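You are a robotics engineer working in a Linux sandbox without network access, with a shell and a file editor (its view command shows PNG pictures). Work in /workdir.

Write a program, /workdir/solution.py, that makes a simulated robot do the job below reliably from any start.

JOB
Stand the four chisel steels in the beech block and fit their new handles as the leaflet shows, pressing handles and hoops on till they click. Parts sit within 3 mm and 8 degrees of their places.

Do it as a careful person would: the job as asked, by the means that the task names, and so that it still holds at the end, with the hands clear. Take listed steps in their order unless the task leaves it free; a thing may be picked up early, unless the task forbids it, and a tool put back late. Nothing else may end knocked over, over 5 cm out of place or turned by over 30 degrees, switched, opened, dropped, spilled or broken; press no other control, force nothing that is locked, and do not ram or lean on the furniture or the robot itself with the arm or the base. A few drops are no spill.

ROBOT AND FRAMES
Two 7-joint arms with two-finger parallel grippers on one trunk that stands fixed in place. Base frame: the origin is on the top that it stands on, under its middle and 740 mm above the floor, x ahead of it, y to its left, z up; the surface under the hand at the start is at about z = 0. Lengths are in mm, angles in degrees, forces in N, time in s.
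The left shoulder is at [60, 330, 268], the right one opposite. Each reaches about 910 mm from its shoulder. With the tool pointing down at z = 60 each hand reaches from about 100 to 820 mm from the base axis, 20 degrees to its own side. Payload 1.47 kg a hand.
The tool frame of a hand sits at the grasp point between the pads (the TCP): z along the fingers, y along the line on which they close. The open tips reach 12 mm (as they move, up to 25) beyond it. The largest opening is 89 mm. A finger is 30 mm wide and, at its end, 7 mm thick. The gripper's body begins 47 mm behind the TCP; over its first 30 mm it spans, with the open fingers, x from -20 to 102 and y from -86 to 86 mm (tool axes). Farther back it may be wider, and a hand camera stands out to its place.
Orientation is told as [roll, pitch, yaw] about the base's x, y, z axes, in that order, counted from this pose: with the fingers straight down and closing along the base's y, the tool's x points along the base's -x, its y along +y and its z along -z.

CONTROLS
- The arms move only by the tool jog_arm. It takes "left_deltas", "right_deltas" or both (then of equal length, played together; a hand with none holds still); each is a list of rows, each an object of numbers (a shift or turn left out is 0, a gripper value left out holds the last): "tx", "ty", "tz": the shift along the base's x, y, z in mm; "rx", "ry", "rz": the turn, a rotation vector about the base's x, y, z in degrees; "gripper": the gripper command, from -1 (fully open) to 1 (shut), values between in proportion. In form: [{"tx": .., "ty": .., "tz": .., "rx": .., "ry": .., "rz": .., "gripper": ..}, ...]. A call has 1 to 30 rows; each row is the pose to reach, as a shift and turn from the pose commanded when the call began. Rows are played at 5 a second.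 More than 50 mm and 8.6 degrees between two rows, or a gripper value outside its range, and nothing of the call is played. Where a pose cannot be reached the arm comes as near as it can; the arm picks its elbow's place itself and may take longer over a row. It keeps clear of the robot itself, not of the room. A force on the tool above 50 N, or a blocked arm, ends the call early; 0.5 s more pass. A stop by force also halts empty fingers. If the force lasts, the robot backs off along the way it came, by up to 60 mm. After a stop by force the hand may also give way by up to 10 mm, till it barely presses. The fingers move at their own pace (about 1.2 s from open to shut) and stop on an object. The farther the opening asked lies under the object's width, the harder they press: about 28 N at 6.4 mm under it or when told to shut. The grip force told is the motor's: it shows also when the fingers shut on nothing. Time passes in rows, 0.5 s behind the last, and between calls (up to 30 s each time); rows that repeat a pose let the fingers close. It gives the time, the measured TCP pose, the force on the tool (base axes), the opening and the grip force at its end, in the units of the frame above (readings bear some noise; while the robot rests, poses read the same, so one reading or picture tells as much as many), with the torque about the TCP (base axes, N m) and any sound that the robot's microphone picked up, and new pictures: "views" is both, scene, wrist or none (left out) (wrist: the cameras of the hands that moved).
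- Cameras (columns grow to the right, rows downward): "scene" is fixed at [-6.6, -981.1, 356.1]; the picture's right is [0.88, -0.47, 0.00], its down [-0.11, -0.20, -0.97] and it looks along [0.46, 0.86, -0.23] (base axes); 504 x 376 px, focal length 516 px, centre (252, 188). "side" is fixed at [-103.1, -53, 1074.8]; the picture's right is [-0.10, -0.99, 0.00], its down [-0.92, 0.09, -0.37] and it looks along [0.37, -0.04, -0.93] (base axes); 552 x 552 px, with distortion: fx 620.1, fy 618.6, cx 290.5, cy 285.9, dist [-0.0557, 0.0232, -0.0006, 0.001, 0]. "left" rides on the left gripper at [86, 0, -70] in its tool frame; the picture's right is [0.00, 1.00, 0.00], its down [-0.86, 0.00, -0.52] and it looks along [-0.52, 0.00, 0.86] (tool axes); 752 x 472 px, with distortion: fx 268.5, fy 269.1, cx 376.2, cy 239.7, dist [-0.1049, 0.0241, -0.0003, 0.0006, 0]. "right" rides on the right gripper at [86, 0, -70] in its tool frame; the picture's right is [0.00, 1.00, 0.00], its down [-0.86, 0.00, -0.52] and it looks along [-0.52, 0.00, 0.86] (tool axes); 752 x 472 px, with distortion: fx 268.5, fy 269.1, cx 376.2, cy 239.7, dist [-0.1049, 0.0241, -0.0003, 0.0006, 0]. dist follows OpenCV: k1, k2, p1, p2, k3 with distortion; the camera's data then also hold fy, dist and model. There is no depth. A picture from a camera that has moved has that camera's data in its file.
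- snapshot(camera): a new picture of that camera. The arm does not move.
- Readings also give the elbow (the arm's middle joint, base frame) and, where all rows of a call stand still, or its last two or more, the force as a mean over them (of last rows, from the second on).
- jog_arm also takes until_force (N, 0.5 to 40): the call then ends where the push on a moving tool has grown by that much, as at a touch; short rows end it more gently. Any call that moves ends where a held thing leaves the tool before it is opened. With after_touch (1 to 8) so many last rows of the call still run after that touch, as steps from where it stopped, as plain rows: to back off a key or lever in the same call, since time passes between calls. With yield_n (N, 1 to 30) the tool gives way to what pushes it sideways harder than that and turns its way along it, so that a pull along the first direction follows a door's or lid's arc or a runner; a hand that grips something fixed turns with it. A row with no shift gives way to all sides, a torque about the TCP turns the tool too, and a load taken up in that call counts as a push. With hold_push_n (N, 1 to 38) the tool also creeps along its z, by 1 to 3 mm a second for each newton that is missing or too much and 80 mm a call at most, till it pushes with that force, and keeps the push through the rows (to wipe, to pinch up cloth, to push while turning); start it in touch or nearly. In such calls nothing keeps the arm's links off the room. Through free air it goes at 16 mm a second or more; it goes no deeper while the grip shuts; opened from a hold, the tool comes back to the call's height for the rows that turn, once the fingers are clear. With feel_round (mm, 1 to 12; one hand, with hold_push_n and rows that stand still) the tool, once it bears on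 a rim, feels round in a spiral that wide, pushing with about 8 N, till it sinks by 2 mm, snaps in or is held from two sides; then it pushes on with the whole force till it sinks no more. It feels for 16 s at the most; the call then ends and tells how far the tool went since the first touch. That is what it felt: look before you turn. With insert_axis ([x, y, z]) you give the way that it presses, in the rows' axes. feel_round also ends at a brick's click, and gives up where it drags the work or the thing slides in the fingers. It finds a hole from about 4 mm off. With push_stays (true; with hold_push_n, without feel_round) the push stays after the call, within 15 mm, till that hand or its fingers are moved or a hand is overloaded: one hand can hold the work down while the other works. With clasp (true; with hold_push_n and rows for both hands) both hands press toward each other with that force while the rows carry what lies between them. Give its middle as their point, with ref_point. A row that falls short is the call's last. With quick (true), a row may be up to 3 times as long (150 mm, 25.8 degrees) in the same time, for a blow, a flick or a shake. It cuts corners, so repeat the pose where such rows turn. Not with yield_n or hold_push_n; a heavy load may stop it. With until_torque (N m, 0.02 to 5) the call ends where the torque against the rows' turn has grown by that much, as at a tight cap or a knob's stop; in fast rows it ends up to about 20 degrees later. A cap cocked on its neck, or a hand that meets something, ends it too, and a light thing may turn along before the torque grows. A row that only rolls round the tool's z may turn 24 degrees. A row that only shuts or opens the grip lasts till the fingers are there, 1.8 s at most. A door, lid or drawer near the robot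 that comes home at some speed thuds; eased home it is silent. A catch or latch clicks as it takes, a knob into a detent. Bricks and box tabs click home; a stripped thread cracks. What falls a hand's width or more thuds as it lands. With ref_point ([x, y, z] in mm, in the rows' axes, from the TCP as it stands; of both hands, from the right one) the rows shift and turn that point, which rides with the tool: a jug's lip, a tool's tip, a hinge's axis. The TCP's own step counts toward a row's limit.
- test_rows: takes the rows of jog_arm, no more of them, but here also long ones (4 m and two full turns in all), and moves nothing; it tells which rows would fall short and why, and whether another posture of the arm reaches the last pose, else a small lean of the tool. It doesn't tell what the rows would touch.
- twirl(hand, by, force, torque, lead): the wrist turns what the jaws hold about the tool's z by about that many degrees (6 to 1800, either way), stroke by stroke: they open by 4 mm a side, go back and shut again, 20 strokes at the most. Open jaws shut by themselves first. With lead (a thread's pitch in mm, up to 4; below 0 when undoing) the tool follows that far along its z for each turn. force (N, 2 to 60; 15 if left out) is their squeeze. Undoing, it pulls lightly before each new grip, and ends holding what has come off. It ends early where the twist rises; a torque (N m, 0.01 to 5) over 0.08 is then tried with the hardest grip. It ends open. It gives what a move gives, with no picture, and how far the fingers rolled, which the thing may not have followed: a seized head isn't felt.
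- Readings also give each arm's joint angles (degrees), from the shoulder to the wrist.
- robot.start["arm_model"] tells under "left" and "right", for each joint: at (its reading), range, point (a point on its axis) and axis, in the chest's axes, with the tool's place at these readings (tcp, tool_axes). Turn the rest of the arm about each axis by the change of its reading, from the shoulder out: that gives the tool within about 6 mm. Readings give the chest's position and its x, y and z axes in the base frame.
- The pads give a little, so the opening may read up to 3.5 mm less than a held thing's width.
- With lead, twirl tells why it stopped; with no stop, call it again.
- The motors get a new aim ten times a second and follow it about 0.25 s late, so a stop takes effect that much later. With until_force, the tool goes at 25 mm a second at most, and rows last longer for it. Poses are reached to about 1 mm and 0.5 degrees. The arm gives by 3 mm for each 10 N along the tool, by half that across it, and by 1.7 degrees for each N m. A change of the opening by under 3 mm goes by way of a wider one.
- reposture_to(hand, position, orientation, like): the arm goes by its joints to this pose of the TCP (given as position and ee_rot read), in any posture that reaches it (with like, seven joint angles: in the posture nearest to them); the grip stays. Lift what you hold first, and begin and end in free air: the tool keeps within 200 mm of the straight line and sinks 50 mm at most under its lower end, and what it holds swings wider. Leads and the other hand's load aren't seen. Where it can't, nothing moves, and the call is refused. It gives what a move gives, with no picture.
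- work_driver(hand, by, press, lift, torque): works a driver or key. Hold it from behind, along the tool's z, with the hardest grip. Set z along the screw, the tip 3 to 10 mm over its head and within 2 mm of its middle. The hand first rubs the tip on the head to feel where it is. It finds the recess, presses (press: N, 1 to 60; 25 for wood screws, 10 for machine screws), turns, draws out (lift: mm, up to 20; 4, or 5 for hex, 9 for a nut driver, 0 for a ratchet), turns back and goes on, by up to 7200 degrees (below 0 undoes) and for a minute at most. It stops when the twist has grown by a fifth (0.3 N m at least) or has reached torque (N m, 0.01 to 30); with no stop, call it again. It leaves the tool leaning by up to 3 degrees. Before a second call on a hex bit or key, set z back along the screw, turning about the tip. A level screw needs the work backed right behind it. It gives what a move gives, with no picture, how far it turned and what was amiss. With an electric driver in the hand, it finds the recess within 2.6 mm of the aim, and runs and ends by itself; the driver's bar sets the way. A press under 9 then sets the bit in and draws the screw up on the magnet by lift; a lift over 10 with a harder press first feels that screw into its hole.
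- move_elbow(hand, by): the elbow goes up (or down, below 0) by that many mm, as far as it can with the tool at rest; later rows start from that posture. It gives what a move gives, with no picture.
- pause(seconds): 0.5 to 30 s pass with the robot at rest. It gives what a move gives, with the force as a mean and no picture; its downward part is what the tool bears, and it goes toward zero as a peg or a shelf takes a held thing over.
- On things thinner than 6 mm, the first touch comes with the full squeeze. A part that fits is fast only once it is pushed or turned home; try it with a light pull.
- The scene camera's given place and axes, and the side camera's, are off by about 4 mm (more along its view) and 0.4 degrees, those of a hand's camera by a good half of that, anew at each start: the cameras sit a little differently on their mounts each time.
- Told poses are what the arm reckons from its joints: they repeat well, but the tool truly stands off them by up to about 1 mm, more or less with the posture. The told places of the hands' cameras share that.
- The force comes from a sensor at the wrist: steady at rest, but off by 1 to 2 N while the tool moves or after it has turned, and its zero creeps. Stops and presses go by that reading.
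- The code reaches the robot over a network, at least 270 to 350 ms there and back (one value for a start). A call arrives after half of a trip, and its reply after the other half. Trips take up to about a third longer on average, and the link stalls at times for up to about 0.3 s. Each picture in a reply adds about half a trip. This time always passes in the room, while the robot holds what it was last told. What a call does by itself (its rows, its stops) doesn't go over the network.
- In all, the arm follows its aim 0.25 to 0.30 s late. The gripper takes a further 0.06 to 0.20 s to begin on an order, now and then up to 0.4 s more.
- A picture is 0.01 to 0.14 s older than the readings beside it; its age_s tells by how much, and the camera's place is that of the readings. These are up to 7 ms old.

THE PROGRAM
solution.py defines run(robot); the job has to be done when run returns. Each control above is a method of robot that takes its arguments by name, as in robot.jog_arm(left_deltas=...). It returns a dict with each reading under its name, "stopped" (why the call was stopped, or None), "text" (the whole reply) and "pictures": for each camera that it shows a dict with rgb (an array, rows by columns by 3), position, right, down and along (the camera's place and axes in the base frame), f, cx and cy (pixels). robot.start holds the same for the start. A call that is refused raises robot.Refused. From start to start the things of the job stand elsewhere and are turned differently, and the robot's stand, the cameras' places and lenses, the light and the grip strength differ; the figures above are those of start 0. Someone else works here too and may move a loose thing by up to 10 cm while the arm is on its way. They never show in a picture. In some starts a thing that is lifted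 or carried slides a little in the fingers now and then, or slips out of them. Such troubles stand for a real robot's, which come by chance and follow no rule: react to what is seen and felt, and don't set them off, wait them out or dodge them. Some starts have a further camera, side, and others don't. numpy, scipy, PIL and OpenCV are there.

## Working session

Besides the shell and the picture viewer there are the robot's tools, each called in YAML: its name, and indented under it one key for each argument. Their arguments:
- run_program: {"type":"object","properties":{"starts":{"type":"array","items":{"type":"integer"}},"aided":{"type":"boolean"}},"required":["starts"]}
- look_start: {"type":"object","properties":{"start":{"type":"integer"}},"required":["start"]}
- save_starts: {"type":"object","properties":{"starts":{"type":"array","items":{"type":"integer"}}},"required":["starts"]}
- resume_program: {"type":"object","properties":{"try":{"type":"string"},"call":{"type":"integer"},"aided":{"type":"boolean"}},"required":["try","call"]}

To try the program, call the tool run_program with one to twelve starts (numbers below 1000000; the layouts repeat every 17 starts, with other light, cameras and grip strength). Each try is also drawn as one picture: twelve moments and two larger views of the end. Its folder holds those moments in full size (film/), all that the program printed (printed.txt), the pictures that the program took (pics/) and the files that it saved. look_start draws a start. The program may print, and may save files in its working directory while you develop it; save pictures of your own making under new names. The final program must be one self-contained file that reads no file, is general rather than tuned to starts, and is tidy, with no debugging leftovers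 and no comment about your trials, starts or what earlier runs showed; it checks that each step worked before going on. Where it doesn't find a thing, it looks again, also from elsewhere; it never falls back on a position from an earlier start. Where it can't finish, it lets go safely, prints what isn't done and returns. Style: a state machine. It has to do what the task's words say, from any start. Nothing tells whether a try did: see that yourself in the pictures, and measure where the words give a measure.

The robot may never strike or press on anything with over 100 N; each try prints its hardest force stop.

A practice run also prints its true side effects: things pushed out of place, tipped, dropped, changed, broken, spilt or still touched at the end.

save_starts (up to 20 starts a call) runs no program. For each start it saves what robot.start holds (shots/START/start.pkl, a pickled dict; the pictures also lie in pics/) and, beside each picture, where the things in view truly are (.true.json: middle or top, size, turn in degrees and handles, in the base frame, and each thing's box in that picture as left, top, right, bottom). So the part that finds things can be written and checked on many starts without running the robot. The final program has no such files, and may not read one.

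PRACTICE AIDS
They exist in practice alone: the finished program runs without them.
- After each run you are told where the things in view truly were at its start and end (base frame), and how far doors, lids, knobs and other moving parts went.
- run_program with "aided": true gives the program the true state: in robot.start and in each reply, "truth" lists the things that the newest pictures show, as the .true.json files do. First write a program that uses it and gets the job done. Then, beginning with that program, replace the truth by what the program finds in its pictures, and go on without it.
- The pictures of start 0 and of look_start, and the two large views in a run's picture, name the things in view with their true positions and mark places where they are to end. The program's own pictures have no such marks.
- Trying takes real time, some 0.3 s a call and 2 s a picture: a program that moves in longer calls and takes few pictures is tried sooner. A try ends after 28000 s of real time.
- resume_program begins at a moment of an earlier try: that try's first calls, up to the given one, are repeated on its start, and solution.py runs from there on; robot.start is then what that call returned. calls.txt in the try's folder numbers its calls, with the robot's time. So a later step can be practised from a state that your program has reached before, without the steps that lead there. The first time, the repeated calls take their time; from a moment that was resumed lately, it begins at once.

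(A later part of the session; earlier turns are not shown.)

```bash
cd /workdir; cat src/d_view.py src/e_arm.py
```

```text
# ---------------------------------------------------------------- pictures

LOG_LEVELS = np.log(np.arange(256) + 25).astype(np.float32)
PLAIN_EDGE = 0.05
EDGE_BIAS = 0.7  # by how many pixels a whole outline may seem too wide or too narrow


def fingertip(width):
    """How far the fingertips reach beyond the TCP at this opening."""
    return np.sqrt(55 ** 2 - (width / 2 - 9) ** 2) - 29.5


def finger_boxes(width):
    """Boxes (x, y, z spans) round the pad, the knuckle and the link of the finger on the +y side."""
    half, tip = width / 2, fingertip(width)
    return [((-15, 15), (half, half + 8), (tip - 14, tip)),
            ((-15, 15), (half, half + 12), (tip - 42, tip - 14)),
            ((-16, 16), (half, half + 20), (tip - 52, tip - 42)),
            ((-18, 18), (half, half + 33), (tip - 70, tip - 52)),
            ((-19, 19), (half, max(half + 42, 56)), (-77, min(tip - 62, -42)))]


def sample(image, spots):
    """Bilinear lookup at any array of pixel positions."""
    flat = np.ascontiguousarray(spots, np.float32).reshape(-1, 2)
    padded = np.zeros((len(flat) // 256 + 1, 256, 2), np.float32)
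    padded.reshape(-1, 2)[:len(flat)] = flat
    values = cv2.remap(image, padded, None, cv2.INTER_LINEAR)
    return values.reshape((-1,) + image.shape[2:])[:len(flat)].reshape(spots.shape[:-1] + image.shape[2:])


def doubled(normals):
    """Directions as unit vectors at twice their angle, so that opposite ones agree."""
    across, down = normals[..., 0], normals[..., 1]
    return np.stack([across ** 2 - down ** 2, 2 * across * down], -1)


def balanced(normals, weights):
    """Weights that keep an outline's commonest direction from outvoting the others."""
    directions, total = doubled(normals), weights.sum(-1, keepdims=True) + 1e-9
    common = (weights[..., None] * directions).sum(-2) / total
    weights = weights * (1 - 0.9 * (directions * common[..., None, :]).sum(-1))
    return weights * total / (weights.sum(-1, keepdims=True) + 1e-9)


class View:
    """A wrist picture, with the camera's pose and a mask of what the gripper leaves free."""

    def __init__(self, picture, arm):
        self.rgb, self.arm, self.tool = np.asarray(picture["rgb"], np.uint8), arm, arm.tool
        left, _, right = np.linalg.svd(np.array([picture[key] for key in ("right", "down", "along")]).T)
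        self.told = shift(*picture["position"])
        self.told[:3, :3] = left @ right
        self.focal = np.array([picture["f"], picture.get("fy", picture["f"])])
        self.centre = np.array([picture["cx"], picture["cy"]])
        self.distortion = np.array(picture.get("dist", np.zeros(5)))
        self.width = arm.width
        self.mask_gripper()
        self.unexplained = np.ones(self.free.shape, np.uint8)

    @property
    def camera(self):
        return self.told @ self.arm.mount

    @property
    def eye(self):
        return origin(self.camera)

    def project(self, points):
        camera = self.camera
        x, y, depth = camera[:3, :3].T @ points.reshape(-1, 3).T - (origin(camera) @ camera[:3, :3])[:, None]
        depth = np.maximum(depth, np.sqrt(x * x + y * y) / 2.3 + 1e-6)
        x, y = x / depth, y / depth
        k1, k2, p1, p2, k3 = self.distortion
        r2 = x * x + y * y
        scale = 1 + r2 * (k1 + r2 * (k2 + r2 * k3))
        bent = (x * scale + 2 * p1 * x * y + p2 * (r2 + 2 * x * x),
                y * scale + 2 * p2 * x * y + p1 * (r2 + 2 * y * y))
        pixels = np.array(bent) * self.focal[:, None] + self.centre[:, None]
        return pixels.T.reshape(points.shape[:-1] + (2,))

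    def scale(self, point):
        """Pixels to the millimetre at a point."""
        return self.focal[0] / max(length(point - self.eye), 80)

    def sees(self, points):
        return sample(self.free, self.project(points)) > 200

    def mask_gripper(self):
        self.free = np.zeros(self.rgb.shape[:2], np.uint8)
        self.free[3:-3, 3:-3] = 255
        boxes = finger_boxes(self.width) + [((-38, 40), (0, 55), (-62, -50))]
        for spans, side in itertools.product(boxes, (1, -1)):
            self.mask(placed(self.tool, grid(*spans) * (1, side, 1)))

    def mask(self, points):
        """Leave out what lies behind a convex thing."""
        outline = cv2.convexHull(np.round(self.project(points)).astype(np.int32))
        cv2.fillConvexPoly(self.free, outline, 0)
        cv2.polylines(self.free, [outline], True, 0, 4)

    def edge_field(self, blur):
        """Edge direction (as a doubled angle) times edge strength (0 to 1), spread by some pixels."""
        image = cv2.GaussianBlur(LOG_LEVELS[self.rgb], (0, 0), 0.8)
        du = cv2.Scharr(image, cv2.CV_32F, 1, 0, scale=1 / 32)
        dv = cv2.Scharr(image, cv2.CV_32F, 0, 1, scale=1 / 32)
        tensor = np.dstack([(du * du - dv * dv).mean(2), 2 * (du * dv).mean(2)])
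        tensor /= (du * du + dv * dv).mean(2)[..., None] + (0.5 * PLAIN_EDGE) ** 2
        return cv2.GaussianBlur(tensor * ((self.free > 0) & (self.unexplained > 0))[..., None], (0, 0), blur)

    def explain(self, shape, pose, hidden):
        """Keep the edges of a known thing from counting toward any other."""
        points, pixels, normals, weights = (item[0] for item in self.outline(shape, pose[None]))
        half = normals[:, ::-1] * (1, -1) * weights[:, None] / 2
        strokes = np.stack([pixels - half, pixels + half], 1)[(weights > 0) & ~hidden(points, self.eye)]
        cv2.polylines(self.unexplained, list(np.round(strokes).astype(np.int32)), False, 0, 3)

    def outline(self, shape, poses):
        """Edge points of a shape at several poses: places, pixels, pixel normals, pixel lengths."""
        points, along = shape.edges(placed(inverse(poses), self.eye[None])[:, 0])
        shown = length(along).any(0)
        points, along = placed(poses, points[:, shown]), rotated(poses, along[:, shown])
        pixels = self.project(points)
        along = (self.project(points + 0.1 * along) - pixels) * 10
        weights = length(along)
        normals = along[..., ::-1] * (1, -1) / np.maximum(weights, 1e-9)[..., None]
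        return points, pixels, normals, weights * (sample(self.free, pixels) > 200)

    def find_edges(self, pixels, normals, reach):
        """Mean offset along each normal to the edges within reach, and how plain they are."""
        offsets = np.arange(-reach - 2, reach + 2.1, 0.5)
        across = np.array([-1.5, 0, 1.5])[:, None, None, None] * (normals[:, None, ::-1] * (1, -1))
        spots = pixels[:, None] + offsets[:, None] * normals[:, None] + across
        levels = sample(self.rgb, spots).astype(np.float32)
        mean = levels.mean(0)
        slope = (mean[:, 3:] + mean[:, 2:-1] - mean[:, 1:-2] - mean[:, :-3]) / 2
        skew = (levels[2] - levels[0])[:, 1:-2] / 6 + (levels[2] - levels[0])[:, 2:-1] / 6
        strength = length(slope)
        contrast = strength / length(mean[:, 1:-2] + 25)
        plain = contrast ** 2 / (contrast ** 2 + (0.6 * PLAIN_EDGE) ** 2)
        plain *= (strength ** 2 / (strength ** 2 + length(skew) ** 2 + 1e-6)) ** 4
        light = mean ** 2
        steepness = length(light[:, 3:] + light[:, 2:-1] - light[:, 1:-2] - light[:, :-3])
        before, here, after = steepness[:, :-2], steepness[:, 1:-1], steepness[:, 2:]
        peak = (here >= before) & (here > after)
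        offsets = offsets[2:-3] + 0.25 + 0.25 * (before - after) / np.minimum(before + after - 2 * here, -1e-6)
        offsets, plain = np.where(peak, offsets, 0), peak * plain[:, 1:-1]
        merit = plain * np.exp(-2 * (offsets / reach) ** 2) + 1e-9
        share = merit / merit.sum(1, keepdims=True)
        return (share * offsets).sum(1), (share * plain).sum(1)

    def measure(self, shape, pose, reach, hidden=None):
        """Compare a shape with the picture.

        Gives the edge points, how their offsets answer to a shift, the offsets, how far these
        can be trusted, how plain the edges are, and the pixel length that each point stands for.
        """
        points, pixels, normals, weights = (item[0] for item in self.outline(shape, pose[None]))
        keep = weights > 0.2
        if hidden and keep.any():
            keep[keep] = ~hidden(points[keep], self.eye)
        if not keep.any():
            return [np.zeros((0, 3))] * 2 + [np.zeros(0)] * 4
        points, pixels, normals, weights = points[keep], pixels[keep], normals[keep], weights[keep]
        moved = self.project(points[:, None] + 0.1 * np.eye(3)) - pixels[:, None]
        answer = 10 * (moved * normals[:, None]).sum(-1)
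        offsets, plain = self.find_edges(pixels, normals, reach)
        unexplained = sample(self.unexplained, pixels + offsets[:, None] * normals)
        plain, weights = plain * unexplained, balanced(normals, weights) * (0.4 + 0.6 * unexplained)
        trust = plain * np.minimum(weights / 4, 2) / (1 + (offsets / (0.4 * reach)) ** 2) ** 2
        return points, answer, offsets, trust, plain, weights


def motion_rows(frame, points, answer):
    """How edge offsets answer to a shift (mm) and a turn (degrees) given in a frame."""
    axes = frame[:3, :3]
    return np.c_[answer @ axes, np.radians(np.cross(points - origin(frame), answer)) @ axes]


def nudged(frame, motion):
    return frame @ shift(*motion[:3]) @ turn(*motion[3:]) @ inverse(frame)


def refine(shape, pose, views, frame, spread, hidden=None, reach=6.0):
    """Fit a shape to the pictures' edges; gives its pose and a score from 0 to 1.

    spread: how far it may shift along and turn about the axes of frame (standard deviations).
    reach: how far from its outline edges are looked for at first.
    """
    motion, stiffness, fitted = np.zeros(7), np.diag(np.r_[spread, EDGE_BIAS] ** -2.0), pose
    middle = placed(pose, shape.centre)[0]
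    for reach in np.geomspace(reach, 1, 12):
        found = [view.measure(shape, fitted, max(2, round(reach * view.scale(middle))), hidden) for view in views]
        points, answer, offsets, trust, plain, weights = (np.concatenate(item) for item in zip(*found))
        outward = np.sign(((points - points.sum(0) / max(len(points), 1)) * answer).sum(1))
        rows = np.c_[motion_rows(frame @ shift(*motion[:3]), points, answer), outward]
        weighted = rows.T * trust
        motion += np.linalg.solve(weighted @ rows + stiffness, weighted @ offsets - stiffness @ motion)
        fitted, motion[6] = nudged(frame, motion[:6]) @ pose, 0
    return fitted, (weights * plain * np.exp(-(offsets / 1.3) ** 2)).sum() / (weights.sum() + 30)


def best_fit(shape, starts, views, frame, spread, hidden=None, reach=6.0):
    """The best of the fits that begin at several poses."""
    return max((refine(shape, start, views, frame, spread, hidden, reach) for start in starts), key=lambda fit: fit[1])


def match(view, field, shape, poses, offsets, axes=np.eye(3)[:2]):
    """How well a shape fits a picture's edge field at some poses, each moved by offsets along two axes."""
    points, pixels, normals, weights = view.outline(shape, poses)
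    slopes = [view.project(points + axis) - pixels for axis in axes]
    terms = np.stack([pixels] + slopes, 1).reshape(len(poses), 3, -1).astype(np.float32)
    wanted = doubled(normals) * balanced(normals, weights)[..., None]
    wanted = np.float32(wanted / (weights.sum(1)[:, None, None] + 20)).reshape(len(poses), -1, 1)
    if not terms.size:
        return np.zeros((len(poses), len(offsets)))
    moves = np.float32(np.c_[np.ones(len(offsets)), offsets])
    return np.array([cv2.remap(field, (moves @ term).reshape(len(offsets), -1, 2), None, cv2.INTER_NEAREST)
                     .reshape(len(offsets), -1) @ direction for term, direction in zip(terms, wanted)])[..., 0]


def oddness(slips):
    """How uncommon it is that a part has shifted and turned so much between the pads."""
    amounts = np.concatenate([origin(slips), rotation_vector(slips)], -1)
    return np.log1p((amounts / [1.2, 9, 1.5, 9, 2.5, 6]) ** 2 / 2).sum(-1)


def find_held(kind, view, expected, pivot):
    """The likeliest pose of a part that may have slid, swung or rolled between the pads, and its score.

    pivot: a frame between the pads, with z along the part as expected and y along the line on which they close.
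    """
    steps = grid(range(-4, 3), range(-25, 26), range(-2, 3) if kind.is_steel else [0])
    slips = shift(z=3 * steps[:, 0]) @ turn(y=2 * steps[:, 1]) @ turn(z=8 * steps[:, 2])
    poses = pivot @ slips @ inverse(pivot) @ expected
    offsets, axes, field = grid(range(-4, 5), (-1, 0, 1)), pivot[:3, [0, 2]].T, view.edge_field(1.5)
    scores = np.vstack([match(view, field, kind.shape, some, offsets, axes) for some in np.array_split(poses, 9)])
    scores -= 0.02 * (oddness(slips)[:, None] + oddness(shift(offsets[:, 0], 0, offsets[:, 1])))
    chosen = []
    for index in np.argsort(-scores.max(1)):
        if len(chosen) < 8 and (np.abs(steps[chosen] - steps[index]).max(1) > 1).all():
            chosen.append(index)
    starts = [expected, *shift(*(offsets[scores[chosen].argmax(1)] @ axes).T) @ poses[chosen]]
    spread = [1.2, 0.8, 0.6, 1, 1.5, 4 if kind.is_steel else 0.1]
    return max((refine(kind.shape, start, [view], pivot, spread, reach=3) for start in starts),
               key=lambda fit: fit[1] - 0.04 * oddness(inverse(pivot) @ fit[0] @ inverse(expected) @ pivot))


def calibrate(views, shapes, poses, hidden, reach):
    """Fit level things and the cameras' seats to many pictures at once; gives the things' poses."""
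    arms = list(dict.fromkeys(view.arm for view in views))
    spread = np.r_[np.tile([30, 30, 0.3, 0.03, 0.03, 5], len(shapes)), np.tile([3, 3, 3, 0.4, 0.4, 0.4], len(arms))]
    motion = np.concatenate([np.zeros(6 * len(shapes))]
                            + [np.r_[origin(arm.mount), rotation_vector(arm.mount)] for arm in arms])
    stiffness, fitted = np.diag(spread ** -2.0), list(poses)
    for reach in np.repeat(np.arange(reach, 1, -1), 2):
        normal, pull = stiffness.copy(), -stiffness @ motion
        for view, (index, shape) in itertools.product(views, enumerate(shapes)):
            points, answer, offsets, trust, _, _ = view.measure(shape, fitted[index], reach, hidden)
            rows = np.zeros((len(points), len(shapes) + len(arms), 6))
            rows[:, index] = motion_rows(fitted[index], points, answer)
            rows[:, len(shapes) + arms.index(view.arm)] = -motion_rows(view.camera, points, answer)
            rows = rows.reshape(len(points), len(spread))
            weighted = rows.T * trust
            normal += weighted @ rows
            pull += weighted @ offsets
        motion += np.linalg.solve(normal, pull)
        changes = [shift(*step[:3]) @ turn(*step[3:]) for step in motion.reshape(-1, 6)]
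        fitted = [pose @ change for pose, change in zip(poses, changes)]
        for arm, change in zip(arms, changes[len(shapes):]):
            arm.mount = change
    for view in views:
        view.mask_gripper()
    return fitted

# ---------------------------------------------------------------- arms

class Setback(Exception):
    """A step did not go as planned."""


class OutOfReach(Setback):
    """An arm can't go where it was meant to."""


# Balls round the hand (centre in the tool's frame, radius), with the room that the robot keeps from itself.
HAND_BALLS = np.array([(0, 0, -247, 62), (0, 0, -185, 76), (0, 0, -125, 64), (0, 0, -85, 61), (75, 0, -80, 36),
                       (0, 35, -55, 37), (0, -35, -55, 37), (0, 20, -5, 30), (0, -20, -5, 30)], float)


def distance_to_rod(points, foot, head):
    share = np.clip((points - foot) @ (head - foot) / length(head - foot) ** 2, 0, 1)
    return length(points - foot - share[..., None] * (head - foot))


def ball(radius):
    """Points on the lower half of a sphere."""
    rings = [rotated(turn(z=spaced(0, 360, 45)[:-1]) @ turn(y=polar), UP) for polar in (90, 135)]
    return radius * np.vstack(rings + [-UP])


@functools.cache
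def hand_points(width):
    """Points (tool frame) on the pads, on the knuckles and on the body of the hand."""
    boxes = finger_boxes(width)
    pads = np.vstack([box_points(*spans, 5) for spans in boxes[:2]])
    knuckles = np.vstack([box_points(*spans, 11) for spans in boxes[2:]])
    body = np.vstack([box_points((-21, 38), (-58, 58), (-77, -47), 15),
                      box_points((-38, 40), (-55, 55), (-150, -77), 16),
                      box_points((38, 104), (-24, 24), (-105, -55), 14),
                      box_points((38, 80), (-15, 15), (-150, -105), 16)])
    return np.vstack([pads, pads * (1, -1, 1)]), np.vstack([knuckles, knuckles * (1, -1, 1)]), body


class Arm:
    """One arm: its latest readings, its kinematics and how its camera truly sits."""

    def __init__(self, name, start):
        self.name, self.side = name, 1 if name == "left" else -1
        model = start["arm_model"][name]
        chest = shift(*start["chest position"])
        chest[:3, :3] = np.transpose(start["chest axes"])
        self.pivots = placed(chest, np.array(model["point"]))
        self.axes = rotated(chest, np.array(model["axis"]))
        self.axes /= length(self.axes)[:, None]
        self.twists = np.zeros((7, 4, 4))
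        self.twists[:, :3, :3] = np.cross(np.eye(3), self.axes[:, None])
        self.twists[:, :3, 3] = np.cross(self.pivots, self.axes)
        self.modelled_at = np.array(model["at"])
        self.limits = np.array(model["range"]).T + [[3], [-3]]
        self.limits[0, 3] = 42
        self.shoulder = self.pivots[0]
        self.mount = np.eye(4)
        self.load = np.zeros((0, 3))
        self.shunned = []
        self.read(start)
        self.modelled_tool = self.tool
        self.column = (self.shoulder * (1, 1, 0), self.shoulder, 60)
        self.obstacles = [self.column]
        self.parked = self.tools_at(np.array([[62.0 * self.side, 500, 400, 0, 0, 110 * self.side]]))[0]
        self.parked_joints = self.postures(self.parked[None])[0][0]

    def parked_rods(self):
        """Its column and its upper arm when it is parked, each as foot, head and radius."""
        _, (pivots,), (axes,) = self.forward(self.parked_joints[None])
        return [self.column] + [(self.shoulder + aside * axes[1], pivots[2], 50) for aside in (-72, 72)]

    def read(self, reply):
        self.tool = shift(*reply[self.name + "_position"])
        self.tool[:3, :3] = Rotation.from_euler("xyz", reply[self.name + "_ee_rot"], degrees=True).as_matrix()
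        self.tool = self.tool @ POINTING_DOWN
        self.joints = np.array(reply[self.name + "_joint angles"])
        self.width = reply[self.name + "_gripper_width"]

    def forward(self, joints):
        """Tool poses, joint pivots and joint axes for rows of joint angles."""
        angles = np.radians(joints - self.modelled_at)[..., None, None]
        links = np.eye(4) + np.sin(angles) * self.twists + (1 - np.cos(angles)) * (self.twists @ self.twists)
        for k in range(1, 7):
            links[:, k] = links[:, k - 1] @ links[:, k]
        pivots = placed(links, self.pivots[:, None])[:, :, 0]
        return links[:, 6] @ self.modelled_tool, pivots, rotated(links, self.axes[:, None])[:, :, 0]

    def polar(self, tools, last_joint=0.0):
        """Bearing and distance from the shoulder, height, lean (2) and spin of tool poses."""
        offset = origin(tools) - self.shoulder
        bearing = heading(offset)
        local = turn(z=-bearing) @ tools @ POINTING_DOWN
        swing = np.cross(UP, local[..., :3, 2])
        swing *= (lean(local) / np.maximum(length(swing), 1e-9))[..., None]
        spin = heading((turn(-swing[..., 0], -swing[..., 1]) @ local)[..., :3, 0])
        natural = self.side * (last_joint + 180)
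        return np.stack([bearing, length(offset[..., :2]), origin(tools)[..., 2],
                         swing[..., 0], swing[..., 1], natural + wrapped(spin - natural)], -1)

    def tools_at(self, polar):
        bearing, distance, height, swing_x, swing_y, spin = polar.T
        return (shift(*self.shoulder[:2]) @ turn(z=bearing) @ shift(distance, 0, height)
                @ turn(swing_x, swing_y) @ turn(z=spin) @ POINTING_DOWN)

    def postures(self, tools, last_joint=0.0):
        """Joint angles for tool poses, and their strain: 0 when easy, infinite when out of reach."""
        polar = self.polar(tools, last_joint)
        joints = np.tile([0.0, -20, 0, 120, 0, 70, 0], (len(tools), 1))
        joints[:, 0], joints[:, 6] = -self.side * polar[:, 0], self.side * polar[:, 5] - 180
        mobility = np.array([1, 1, 0.3, 1, 1, 1, 1])
        free = np.ones(joints.shape)
        for _ in range(22):
            reached, pivots, axes = self.forward(joints)
            error = np.c_[(origin(tools) - origin(reached)) / 300,
                          np.radians(rotation_vector(tools @ inverse(reached)))]
            jacobian = np.concatenate([np.cross(axes, origin(reached)[:, None] - pivots) / 300, axes], 2)
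            weighted = jacobian * (mobility * free)[..., None]
            pull = np.linalg.solve(np.swapaxes(jacobian, 1, 2) @ weighted + 2e-3 * np.eye(6), error[..., None])
            step = np.degrees(weighted @ pull)[..., 0]
            wanted = joints + step / np.maximum(1, np.abs(step).max(1, keepdims=True) / 25)
            joints = np.clip(wanted, *self.limits)
            free = np.where(wanted == joints, 1, 0.01)
        margin = np.minimum(joints - self.limits[0], self.limits[1] - joints)
        strain = (np.maximum(0, 1 - margin / 22) ** 2).sum(1) * 3 + (joints[:, 2] / 70) ** 2
        strain += 2 * np.maximum(0, 1 - np.abs(joints[:, 5]) / 25)
        room = self.room(tools, pivots[:, 5], axes[:, 5])
        strain += 9 * np.maximum(0, 1 - room / 28) ** 2
        return joints, np.where((length(error) < 0.01) & (room > 0), strain, np.inf)

    def room(self, tools, wrists, wrist_axes):
        """How far the hand and the wrist keep from the arm's own column and from the other, parked arm."""
        centres = np.concatenate([placed(tools, HAND_BALLS[:, :3]),
                                  wrists[:, None] + wrist_axes[:, None] * [[-30], [30]]], 1)
        radii = np.r_[HAND_BALLS[:, 3], 58, 58]
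        return np.min([distance_to_rod(centres, foot, head) - radii - radius
                       for foot, head, radius in self.obstacles], axis=(0, 2))

    def reluctance(self, tools):
        """A cost for tool poses that are like some which have led to trouble."""
        cost = np.zeros(len(tools))
        for pose in self.shunned:
            near = length((origin(tools) - origin(pose))[:, :2]) < 45
            cost += 14 * near * np.maximum(0, 1 - length(rotation_vector(tools @ inverse(pose))) / 50)
        return cost

    def link_points(self, joints):
        """Points under the forearm and the wrist."""
        tools, pivots, axes = self.forward(joints)
        elbow, wrist, back = pivots[:, 3], pivots[:, 5], -tools[:, :3, 2]
        centres = [elbow + t * (wrist - elbow) for t in (0.25, 0.45, 0.65, 0.85)]
        centres += [wrist + 30 * axes[:, 5], wrist - 30 * axes[:, 5]]
        centres += [origin(tools) + distance * back for distance in (185, 247)]
        return (np.stack(centres, 1)[:, :, None] + ball(52)).reshape(len(joints), -1, 3)
```

```bash
cd /workdir; cat src/f_bench.py
```

```text
# ---------------------------------------------------------------- the bench

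class Relief:
    """Height map of what stands on the bench."""

    CELL, CORNER, SIZE = 2.0, np.array([-200.0, -900.0]), (500, 900)

    def __init__(self, points, ground=None):
        self.heights = np.zeros(self.SIZE, np.float32) if ground is None else ground.heights.copy()
        np.maximum.at(self.heights, self.cells(points), points[:, 2].astype(np.float32))
        self._widened = {0: self.heights}

    def cells(self, points):
        index = np.round((points[..., :2] - self.CORNER) / self.CELL).astype(int)
        return np.clip(index[..., 0], 0, self.SIZE[0] - 1), np.clip(index[..., 1], 0, self.SIZE[1] - 1)

    def height(self, points, margin=0):
        """The greatest height within a margin round each point."""
        if margin not in self._widened:
            size = 2 * round(margin / self.CELL) + 1
            disc = cv2.getStructuringElement(cv2.MORPH_ELLIPSE, (size, size))
            self._widened[margin] = cv2.dilate(self.heights, disc if size > 3 else None)
        return self._widened[margin][self.cells(points)]

    def overlap(self, points, margin):
        """How far each set of points reaches below the tops of things within a margin; below 0 when clear."""
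        return (self.height(points, margin) - points[..., 2]).max(-1, initial=-np.inf)

    def room(self, points, height):
        """How far each point is from anything that stands taller than a height."""
        open_ground = (self.heights <= height).astype(np.uint8)
        return self.CELL * cv2.distanceTransform(open_ground, cv2.DIST_L2, 5)[self.cells(points)]

    def bears(self, part):
        """Whether a part would stay as it is: sunk into nothing, with its middle over what it touches."""
        points = part.points[::3]
        touching = points[points[:, 2] < self.height(points, 4) + 2] - part.middle
        return (np.mean(points[:, 2] < self.height(points) - 2) < 0.06
                and (touching @ circle(1, 0).T).max(0, initial=-np.inf).min() > -3)

    def hides(self, points, eye):
        sight = eye - points
        sight /= length(sight)[..., None]
        probes = points[..., None, :] + np.geomspace(4, 200, 26)[:, None] * sight[..., None, :]
        return ((self.height(probes) > probes[..., 2] + 3) & (probes[..., 2] < eye[..., None, 2])).any(-1)


def slab(xs, ys, height):
    points = np.stack(np.meshgrid(spaced(*xs, 1.4), spaced(*ys, 1.4), [height]), -1)
    return points.reshape(-1, 3)


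def post(x, y, radius, height):
    points = slab((-radius, radius), (-radius, radius), height)
    return points[length(points[:, :2]) <= radius + 0.1] + (x, y, 0)


def robot_and_room():
    """The mast, the arms' feet and the back wall."""
    return np.vstack([post(0, 0, 52, 60), slab((-100, 80), (-31, 31), 110), slab((-100, 20), (-20, 20), 300),
                      slab((-150, -10), (-40, 40), 700), slab((725, 800), (-900, 900), 700)]
                     + [post(60, y, *size) for y in (330, -330) for size in ((67, 14), (50, 200))])


def leaflet(ys):
    """The leaning leaflet, from the middle of the board."""
    points = slab((205, 400), ys, 0.0)
    points[:, 2] = np.minimum(8 + 1.65 * (points[:, 0] - 205), 265)
    return points


def board_fittings():
    """The board with its racks and pegs."""
    return np.vstack([slab((-120, 180), (-390, 390), BOARD_TOP), leaflet((-215, 235)),
                      slab((41, 69), (205, 345), RACK_TOP), slab((121, 149), (205, 345), RACK_TOP)]
                     + [post(x, y, 3, 22) for x, y in grid((-80, -18), (230, 300))]
                     + [post(x, y, 9.5, 18) for x, y in grid((-80, -18), (-230, -300))]
                     + [post(x, y, 3, 48) for x, y in grid((52, 132), (-240, -320))])


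def block_top():
    return np.vstack([slab((-48, 48), (-158, 158), 18), slab((-32, 32), (-148, 148), BLOCK_TOP)])


def unknown_bench():
    """What may stand anywhere on the bench before it has been seen."""
    return np.vstack([slab((100, 725), (-620, 620), 170), leaflet((-420, 420)) + (270, 0, 0),
                      slab((600, 725), (-420, 420), 265)])


LIKELY, SURE, SHANK_ALLOWANCE = 0.38, 0.52, 0.05

# Brightness, red over green and green over blue of ash, boxwood, stained wood and walnut,
# which the leaflet puts on the steels from the narrowest to the broadest.
TINT = np.array([[1 / 6, 1, 0], [1 / 6, -1, 1], [1 / 6, 0, -1]])
WOODS = np.array([[2.36, 0.13, 0.26], [2.19, 0.37, 0.46], [2.08, 0.58, 0.07], [2.03, 0.19, 0.12]])

TILE = 48


def tile_offsets(step):
    return grid(*[np.arange(0, TILE, step) - (TILE - step) / 2] * 2)


class Bench:
    """What is known of the block, the board, the loose parts and the chisels so far."""

    def __init__(self):
        self.room = Relief(robot_and_room())
        self.fixed = Relief(unknown_bench(), self.room)
        self.block = self.board = None
        self.parts, self.stacks = [], [[] for _ in SLOT_Y]

    def relief(self, without=(), extra=()):
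        points = [part.points for part in self.parts + list(extra) if part not in without]
        return Relief(np.vstack(points + [np.zeros((0, 3))]), self.fixed)

    def hazards(self):
        """The relief, with the missing parts wherever they could stand tall."""
        return self.relief(extra=self.homes())

    def loose(self):
        return [part for part in self.parts if not part.fitted]

    def missing(self):
        """How many parts of each kind have not been found."""
        wanted = collections.Counter({HANDLE: 4, FERRULE: 4, **dict.fromkeys(STEELS[::-1], 1), HOOP: 4})
        return wanted - collections.Counter(part.kind for part in self.parts)

    def floor(self, points):
        local = placed(inverse(self.board), points)
        return BOARD_TOP * (np.abs(local[..., :2] - (30, 0)) < (150, 390)).all(-1)

    def slot(self, size, height=BLOCK_TOP):
        return self.block @ shift(0, SLOT_Y[size], height)

    def wanted(self, size):
        """The kind of part that a chisel needs next; None when it is whole."""
        return (build(size) + [None])[len(self.stacks[size])]

    def seat(self, size):
        """Where a chisel's next part belongs, from what has last been seen of its slot or its steel."""
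        stack = self.stacks[size]
        return (stack[0].pose if stack else self.slot(size, SLOT_FOOT)) @ shift(z=self.wanted(size).seat)

    def occupant(self, size):
        """A loose part that rests on a chisel or over its slot, if there is one."""
        for part in self.loose():
            points = placed(inverse(self.slot(size)), part.points[::5])
            if ((length(points[:, :2]) < 18) & (points[:, 2] > 0)).any():
                return part
        return None

    def fasten(self, part, size):
        """Count a part as the next one of a chisel."""
        part.pose = aligned(part.pose, self.seat(size)) if self.stacks[size] else part.pose
        part.fitted, part.size = True, size
        self.stacks[size].append(part)

    def homes(self):
        """The missing parts as they would stand in the racks or on their seats."""
        if self.block is None:
            return []
        parts = [Part(kind, self.board @ shift(x, y, RACK_FOOT)) for kind, (x, y) in zip(STEELS, RACK_SLOTS)]
        parts += [Part(self.wanted(size), raised(self.seat(size), rise))
                  for rise in (0, 10) for size in range(4) if self.wanted(size)]
        return [part for part in parts if part.kind in self.missing()]

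    def settle(self, block, board):
        """Note where the block and the board are; the chisels go with the block."""
        for part in itertools.chain(*self.stacks):
            part.pose = block @ inverse(self.block) @ part.pose
        self.block, self.board = block, board
        self.fixed = Relief(np.vstack([placed(board, board_fittings()), placed(block, block_top())]), self.room)

    def find_block(self, views):
        """Find the block and the board, and calibrate the cameras on them; gives whether that worked."""
        offsets, best, block = tile_offsets(4), -1, None
        fields = {view: view.edge_field(3) for view in views}
        for x, y in grid(np.arange(200, 450, TILE), np.arange(-288, 289, TILE)):
            poses = shift(x, y) @ turn(z=spaced(-20, 20, 2.5))
            seeing = sorted(views, key=lambda view: -view.sees(placed(shift(x, y), grid([0], SLOT_Y, [70]))).sum())
            scores = sum(match(view, fields[view], BLOCK, poses, offsets) for view in seeing[:3])
            if scores.max() > best:
                best, (index, offset) = scores.max(), np.unravel_index(scores.argmax(), scores.shape)
                block = shift(*offsets[offset]) @ poses[index]
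        hidden = Relief(placed(block, block_top())).hides
        spread = [5, 5, 0.01, 0.001, 0.001, 2]
        block, score = refine(BLOCK, block, views, block, spread, hidden, 9)
        if score > LIKELY - 0.1:
            starts = [block] + [self.board] * (self.board is not None)
            self.settle(block, best_fit(BOARD, starts, views, block, spread, hidden, 9)[0])
            self.calibrate(views, [], 9)
        return score > LIKELY - 0.1

    def calibrate(self, views, parts, reach):
        """Fit the cameras' seats together with the block, the board and some parts that stand level."""
        block, board, *poses = calibrate(views, [BLOCK, BOARD] + [part.kind.shape for part in parts],
                                         [self.block, self.board] + [part.pose for part in parts],
                                         self.fixed.hides, reach)
        self.settle(block, board)
        for part, pose in zip(parts, poses):
            part.pose = pose

    def is_in_place(self, views):
        """False where the block or the board should show in the pictures and doesn't."""
        hidden = self.relief().hides
        for shape, pose in ((BLOCK, self.block), (BOARD, self.board)):
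            shown = sum(view.measure(shape, pose, 2, hidden)[-1].sum() for view in views)
            if shown > 400 and refine(shape, pose, views, pose, [1, 1, 0.3, 0.03, 0.03, 0.2], hidden, 3)[1] < LIKELY:
                return False
        return True

    def sight_slot(self, view, size):
        """Correct the block's pose from a close picture of a slot; gives whether it shows."""
        block, score = refine(BLOCK, self.block, [view], self.slot(size), [2, 2, 0.1, 0.02, 0.02, 0.7],
                              self.relief().hides, 5)
        if score > LIKELY:
            self.settle(block, self.board)
        return score > LIKELY

    def sight_chisel(self, view, size):
        """See which way a chisel leans in its slot; gives whether it shows."""
        stack, pivot = self.stacks[size], self.slot(size)
        shape = Shape(*[(piece, lift + part.kind.seat) for part in stack[2:] or stack
                        for piece, lift in part.kind.shape.pieces])
        starts = pivot @ turn(y=np.arange(-2, 3)) @ shift(z=SLOT_FOOT - BLOCK_TOP)
        foot, score = best_fit(shape, starts, [view], pivot, [1.2, 1.2, 0.3, 1, 1, 2], self.relief(stack).hides, 5)
        if score > LIKELY - 0.05:
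            for part in stack:
                part.pose = foot @ shift(z=part.kind.seat)
        return score > LIKELY - 0.05

    def tipping(self, size):
        """How far a chisel's top part stands off its slot's axis, across the row."""
        return placed(inverse(self.slot(size)), self.stacks[size][-1].middle[None])[0, 0]

    def best_views(self, part, views, relief, count=4):
        points = part.points[::29]
        shown = np.array([np.mean(view.sees(points) & ~relief.hides(points, view.eye)) for view in views])
        worth = shown * (shown > 0.3) * np.array([view.scale(part.middle) for view in views]) ** 2
        return [views[index] for index in np.argsort(worth)[::-1][:count] if worth[index] > 0]

    def level_rest(self, kind, pose):
        """The level pose that a part is near, and axes and spreads for its errors there; None if it is far from level."""
        middle, tilt = Part(kind, pose).middle, lean(pose)
        along, floor = turn(z=heading(pose[:3, 2])) @ turn(y=tilt), self.fixed.height(middle)
        if kind.is_steel:
            foot = self.board[2, 3] + (RACK_FOOT if pose[2, 3] < (RACK_FOOT + SLOT_FOOT) / 2 else SLOT_FOOT)
            if tilt < 8 and abs(pose[2, 3] - foot) < 6:
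                return shift(*middle[:2], foot) @ turn(z=heading(pose[:3, 0])), np.eye(4), [3, 3, 0.1, 1, 1, 3]
            if tilt > 45 and abs(pose[2, 1]) < 0.3:
                return shift(*origin(pose)) @ along, along, [3, 3, 3, 3, 3, 0.5]
        elif min(tilt, 180 - tilt) < (45 if kind.is_ring else 12) and abs(middle[2] - kind.height / 2 - floor) < 5:
            pose = shift(*middle[:2], floor + kind.height / 2) @ turn(y=180 * (tilt > 90)) @ shift(z=-kind.height / 2)
            return pose, np.eye(4), [3, 3, 0.1, 0.01, 0.01, 0.01]
        return None

    def fit(self, part, views, relief, rivals=()):
        """Correct a loose part's pose from pictures, beginning with it and with any rival poses; gives its score."""
        kind, frame, fits = part.kind, shift(*part.middle), []
        for start in (part.pose, *rivals):
            spread = [4, 4, 4] + [12 if kind.is_ring else 8] * 3
            pose, score = refine(kind.shape, start, views, frame, spread, relief.hides)
            fits.append((score - (0.05 if relief.bears(Part(kind, pose)) else 0.12), score, pose))
            if len(fits) == 1 and score < LIKELY - 0.15:
                break
            for pose, axes, spread in filter(None, (self.level_rest(kind, start), self.level_rest(kind, pose))):
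                pose, score = refine(kind.shape, pose, views, frame @ axes, spread, relief.hides, 3)
                fits.append((score + 0.02, score + 0.02, pose))
        _, part.score, part.pose = max(fits, key=lambda fit: fit[0])
        if kind.is_steel:
            shank = refine(Shape(SHANK), part.pose, views, part.pose, [0.2] * 6, relief.hides, 1)[1]
            part.score = min(part.score, shank + SHANK_ALLOWANCE)
        elif 1 < lean(part.pose) < 179:
            part.pose = shift(*origin(part.pose)) @ turn(z=heading(part.pose[:3, 2])) @ turn(y=lean(part.pose))
        return part.score

    def confirm(self, part, views):
        """Whether the pictures show a part about where it was; if so, its pose is brought up to date."""
        relief, seen = self.relief([part]), Part(part.kind, part.pose)
        views = self.best_views(part, views, relief)
        if views and self.fit(seen, views, relief) > LIKELY - 0.15 and length(seen.middle - part.middle) > 3:
            self.fit(seen, views, relief)
        if seen.score > LIKELY:
            part.pose, part.score = seen.pose, seen.score
        return seen.score > LIKELY

    def orient(self, part, views):
        """Add what close pictures tell of which way round a part is to what is known of that."""
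        relief, rival = self.relief([part]), Part(part.kind, part.turned_over())
        self.fit(rival, views, relief)
        part.conviction = part.conviction / 2 + part.merit(views, relief.hides) - rival.merit(views, relief.hides)
        if part.conviction < 0:
            part.pose = rival.pose if rival.score > LIKELY else part.turned_over()
            part.conviction *= -1

    def shows(self, part, views):
        """False where a part should show in the pictures and doesn't."""
        relief = self.relief([part])
        views = self.best_views(part, views, relief)
        spread = [1.5, 1.5, 1.5, 2, 2, 2]
        return not views or refine(part.kind.shape, part.pose, views, shift(*part.middle), spread,
                                   relief.hides, 3)[1] > LIKELY - 0.08

    def review(self, views, area, aloft):
        """Forget the loose parts of an area that are gone, and look there for all that are missing."""
        for part in self.loose():
            inside = ((area[:, 0] < part.middle[:2]) & (part.middle[:2] < area[:, 1])).all()
            doubtful = part.failures and part.score < SURE
            if inside and (doubtful or not self.shows(part, views) and not self.confirm(part, views)):
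                self.parts.remove(part)
        if self.missing():
            Search(self, views, area).run(aloft)
        self.sort_handles()

    def sort_handles(self):
        """Tell by their colours which chisel each loose handle belongs on."""
        handles = [part for part in self.parts if part.kind is HANDLE]

        def misfit(sizes):
            errors = np.array([part.colour for part in handles]) @ TINT - WOODS[list(sizes)]
            against = sum(100 * (part.fitted and part.size != size) + 0.07 * part.refusals[size]
                          for part, size in zip(handles, sizes))
            return np.square(errors - errors.sum(0) / (len(handles) + 2)).sum() + against

        if handles:
            for part, size in zip(handles, min(itertools.permutations(range(4), len(handles)), key=misfit)):
                part.size = size


def distinct(parts, distance, angle=180):
    """The parts by falling score, without those that lie near a better one and lean like it."""
    parts = sorted(parts, key=lambda part: -part.score)
    middles, leans = np.array([part.middle for part in parts]), np.array([lean(part.pose) for part in parts])
    kept = []
    for index, middle in enumerate(middles):
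        if ((length(middles[kept] - middle) > distance) | (np.abs(leans[kept] - leans[index]) > angle)).all():
            kept.append(index)
    return [parts[index] for index in kept]


class Search:
    """A search for the missing parts through some pictures of an area, tile by tile."""

    def __init__(self, bench, views, area):
        self.bench, self.views = bench, views
        self.axes = [np.arange(low, high + TILE, TILE) for low, high in area]
        self.tiles = grid(*self.axes)
        self.relief, self.fields = bench.relief(), {}

    def run(self, aloft):
        """Look in the racks and on the seats, then on the ground, and with aloft also on and against other things."""
        bench = self.bench
        for shape, pose in [(BLOCK, bench.block), (BOARD, bench.board)]:
            self.explain(shape, pose)
        for part in bench.parts:
            self.explain(part.kind.shape, part.pose)
        for part in bench.homes():
            home = part.middle
            if self.is_there(part, 1) and length(part.middle - home) < 9:
                self.add(part)
        self.read_edges()
        glances = [self.glance(tile, 8) for tile in self.tiles]
        edges, warmth = (self.smoothed([glance[item] for glance in glances], size) for item, size in ((2, 13), (3, 5)))
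        for kind, count in bench.missing().items():
            self.read_edges()
            cells = grid(range(16), range(16)).sum(1) % (1 if kind.is_ring else 2) == 0
            promising = cells & (edges > (0.11 if kind.is_steel else 0.2)) & kind.has_warmth(warmth)
            found = self.best_of([hit for tile, glance, spots in zip(self.tiles, glances, promising) if spots.any()
                                  for hit in self.scan(kind, self.rests(tile, kind.level, 0, BOARD_TOP), glance, spots)],
                                 count, [])
            if aloft and sum(part.score > SURE for part in found) < count:
                found = self.best_of([hit for tile in self.tiles for hit in self.scan_aloft(kind, tile, cells)],
                                     count, found)
            for part in distinct(found, 9):
                self.add(part)
        for view in self.views:
            view.unexplained[:] = 1

    def explain(self, shape, pose):
        for view in self.views:
            view.explain(shape, pose, self.bench.fixed.hides)

    def read_edges(self):
        self.relief = self.bench.relief()
        for view in self.views:
            self.fields[view] = view.edge_field(1.5)

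    def add(self, part):
        if part.kind in self.bench.missing() and not any(part.meets(other) for other in self.bench.loose()):
            self.bench.parts.append(part)
            self.explain(part.kind.shape, part.pose)

    def glance(self, tile, height):
        """The views that show a tile best at some height, their weights, and the edges and warmth they show there."""
        fixed = self.bench.fixed
        spots = np.c_[tile + tile_offsets(3), np.zeros(256)]
        spots[:, 2] = np.maximum(self.bench.floor(spots) + height, fixed.height(spots) + 8)
        weights = np.array([view.sees(spots) * (300 / length(spots - view.eye)) ** 4 for view in self.views])
        order = np.argsort(-weights.mean(1))[:6]
        weights = np.array([weights[index] * ~fixed.hides(spots, self.views[index].eye) for index in order])
        best = np.argsort(-weights.mean(1))[:4]
        views, weights = [self.views[index] for index in order[best]], weights[best]
        weights *= (spots[:, 2] < height + 45) / (weights.sum(0) + 0.1)
        edges, warmth = 0, 0
        for view, weight in zip(views, weights):
            pixels = view.project(spots)
            levels = LOG_LEVELS[sample(view.rgb, pixels)]
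            edges += weight * length(sample(self.fields[view], pixels))
            warmth += weight * (levels[:, 0] - levels[:, 2])
        return views, weights, edges, warmth

    def smoothed(self, values, size):
        """Values of the cells of all tiles, each averaged with its neighbours."""
        rows, columns = map(len, self.axes)
        image = np.reshape(values, (rows, columns, 16, 16)).swapaxes(1, 2).reshape(16 * rows, 16 * columns)
        return cv2.blur(image, (size, size)).reshape(rows, 16, columns, 16).swapaxes(1, 2).reshape(-1, 256)

    def rests(self, tile, attitudes, *floors):
        """Those attitudes, set on some floors, in which a part would be borne at two places somewhere on a tile."""
        lifts = shift(*tile, floors)[:, None]
        poses, undersides = (lifts @ attitudes[0]).reshape(-1, 4, 4), placed(lifts, attitudes[1])
        points = undersides.reshape(len(poses), 1, -1, 3) + np.c_[tile_offsets(12), np.zeros(16)][:, None]
        touch = points[..., 2] < self.relief.height(points, 6) + 5
        buried = (points[..., 2] < self.relief.height(points) - 8).sum(-1) > 2
        span = np.where(touch.any(-1), 11 - touch.argmax(-1) - touch[..., ::-1].argmax(-1), 0)
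        return poses[((span > 3) & ~buried).any(1)]

    def scan(self, kind, poses, glance, cells):
        """The best matches of a kind, at some poses, in some cells of a tile."""
        offsets = tile_offsets(3)[cells]
        scores = np.zeros((len(poses), len(offsets)))
        for view, weight in zip(glance[0], glance[1][:, cells]):
            if weight.max() > 0.12 and len(poses):
                scores += weight * match(view, self.fields[view], kind.shape, poses, offsets)
        hits = []
        for group in (lean(poses) < 1, lean(poses) > 1):
            if group.any():
                alike = scores * group[:, None]
                hits += [Part(kind, shift(*offsets[cell]) @ poses[alike[:, cell].argmax()], alike[:, cell].max())
                         for cell in np.argsort(-alike.max(0))[:24]]
        return distinct(hits, 9, 30)

    def scan_aloft(self, kind, tile, cells):
        """The best matches of a kind on top of the block or a rack, or leaning on anything, in a tile."""
        poses = np.concatenate([self.rests(tile, kind.level, RACK_TOP, BLOCK_TOP),
                                self.rests(tile, kind.leaning, self.bench.floor(np.r_[tile, 0][None])[0])])
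        return self.scan(kind, poses, self.glance(tile, 35), cells) if len(poses) else []

    def could_rest(self, part, slack):
        """Whether a part lies on something, neither in the air nor deep in the bench's fittings."""
        points, fixed = part.points[::5], self.bench.fixed
        buried = np.mean(points[:, 2] < fixed.height(points) - slack) > 0.15
        return self.relief.overlap(points, 0) > -slack and not buried and part.middle[2] > fixed.height(part.middle) - slack

    def is_there(self, part, least_views):
        """Fit a part closely, and tell whether its outline and its colour are right."""
        seeing = self.bench.best_views(part, self.views, self.relief)
        rolls = [45, -45] * (not part.upright)
        rivals = [part.pose @ turn(z=roll) for roll in rolls] if part.kind.is_steel else [part.turned_over()]
        sunk = (self.bench.floor(part.points) - part.points[:, 2]).max()
        rivals += [raised(part.pose, min(sunk, 6))] * bool(sunk > 2)
        if len(seeing) < least_views or self.bench.fit(part, seeing, self.relief, rivals) < LIKELY:
            return False
        part.read_colour(seeing, self.relief.hides)
        return part.kind.has_warmth(part.colour[0] - part.colour[2]) or part.kind.is_steel and part.upright

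    def best_of(self, hits, count, found):
        """The parts found so far and those among the likeliest hits, until there are enough sure ones."""
        tries = 0
        for part in distinct(hits, 9, 30):
            sure = [other for other in found if other.score > SURE]
            if tries == 44 or len(sure) >= count:
                break
            if self.could_rest(part, 8) and not any(part.meets(other) for other in self.bench.parts + sure):
                tries += 1
                if self.is_there(part, 2) and self.could_rest(part, 5):
                    found = distinct(found + [part], 9)
        return found
```

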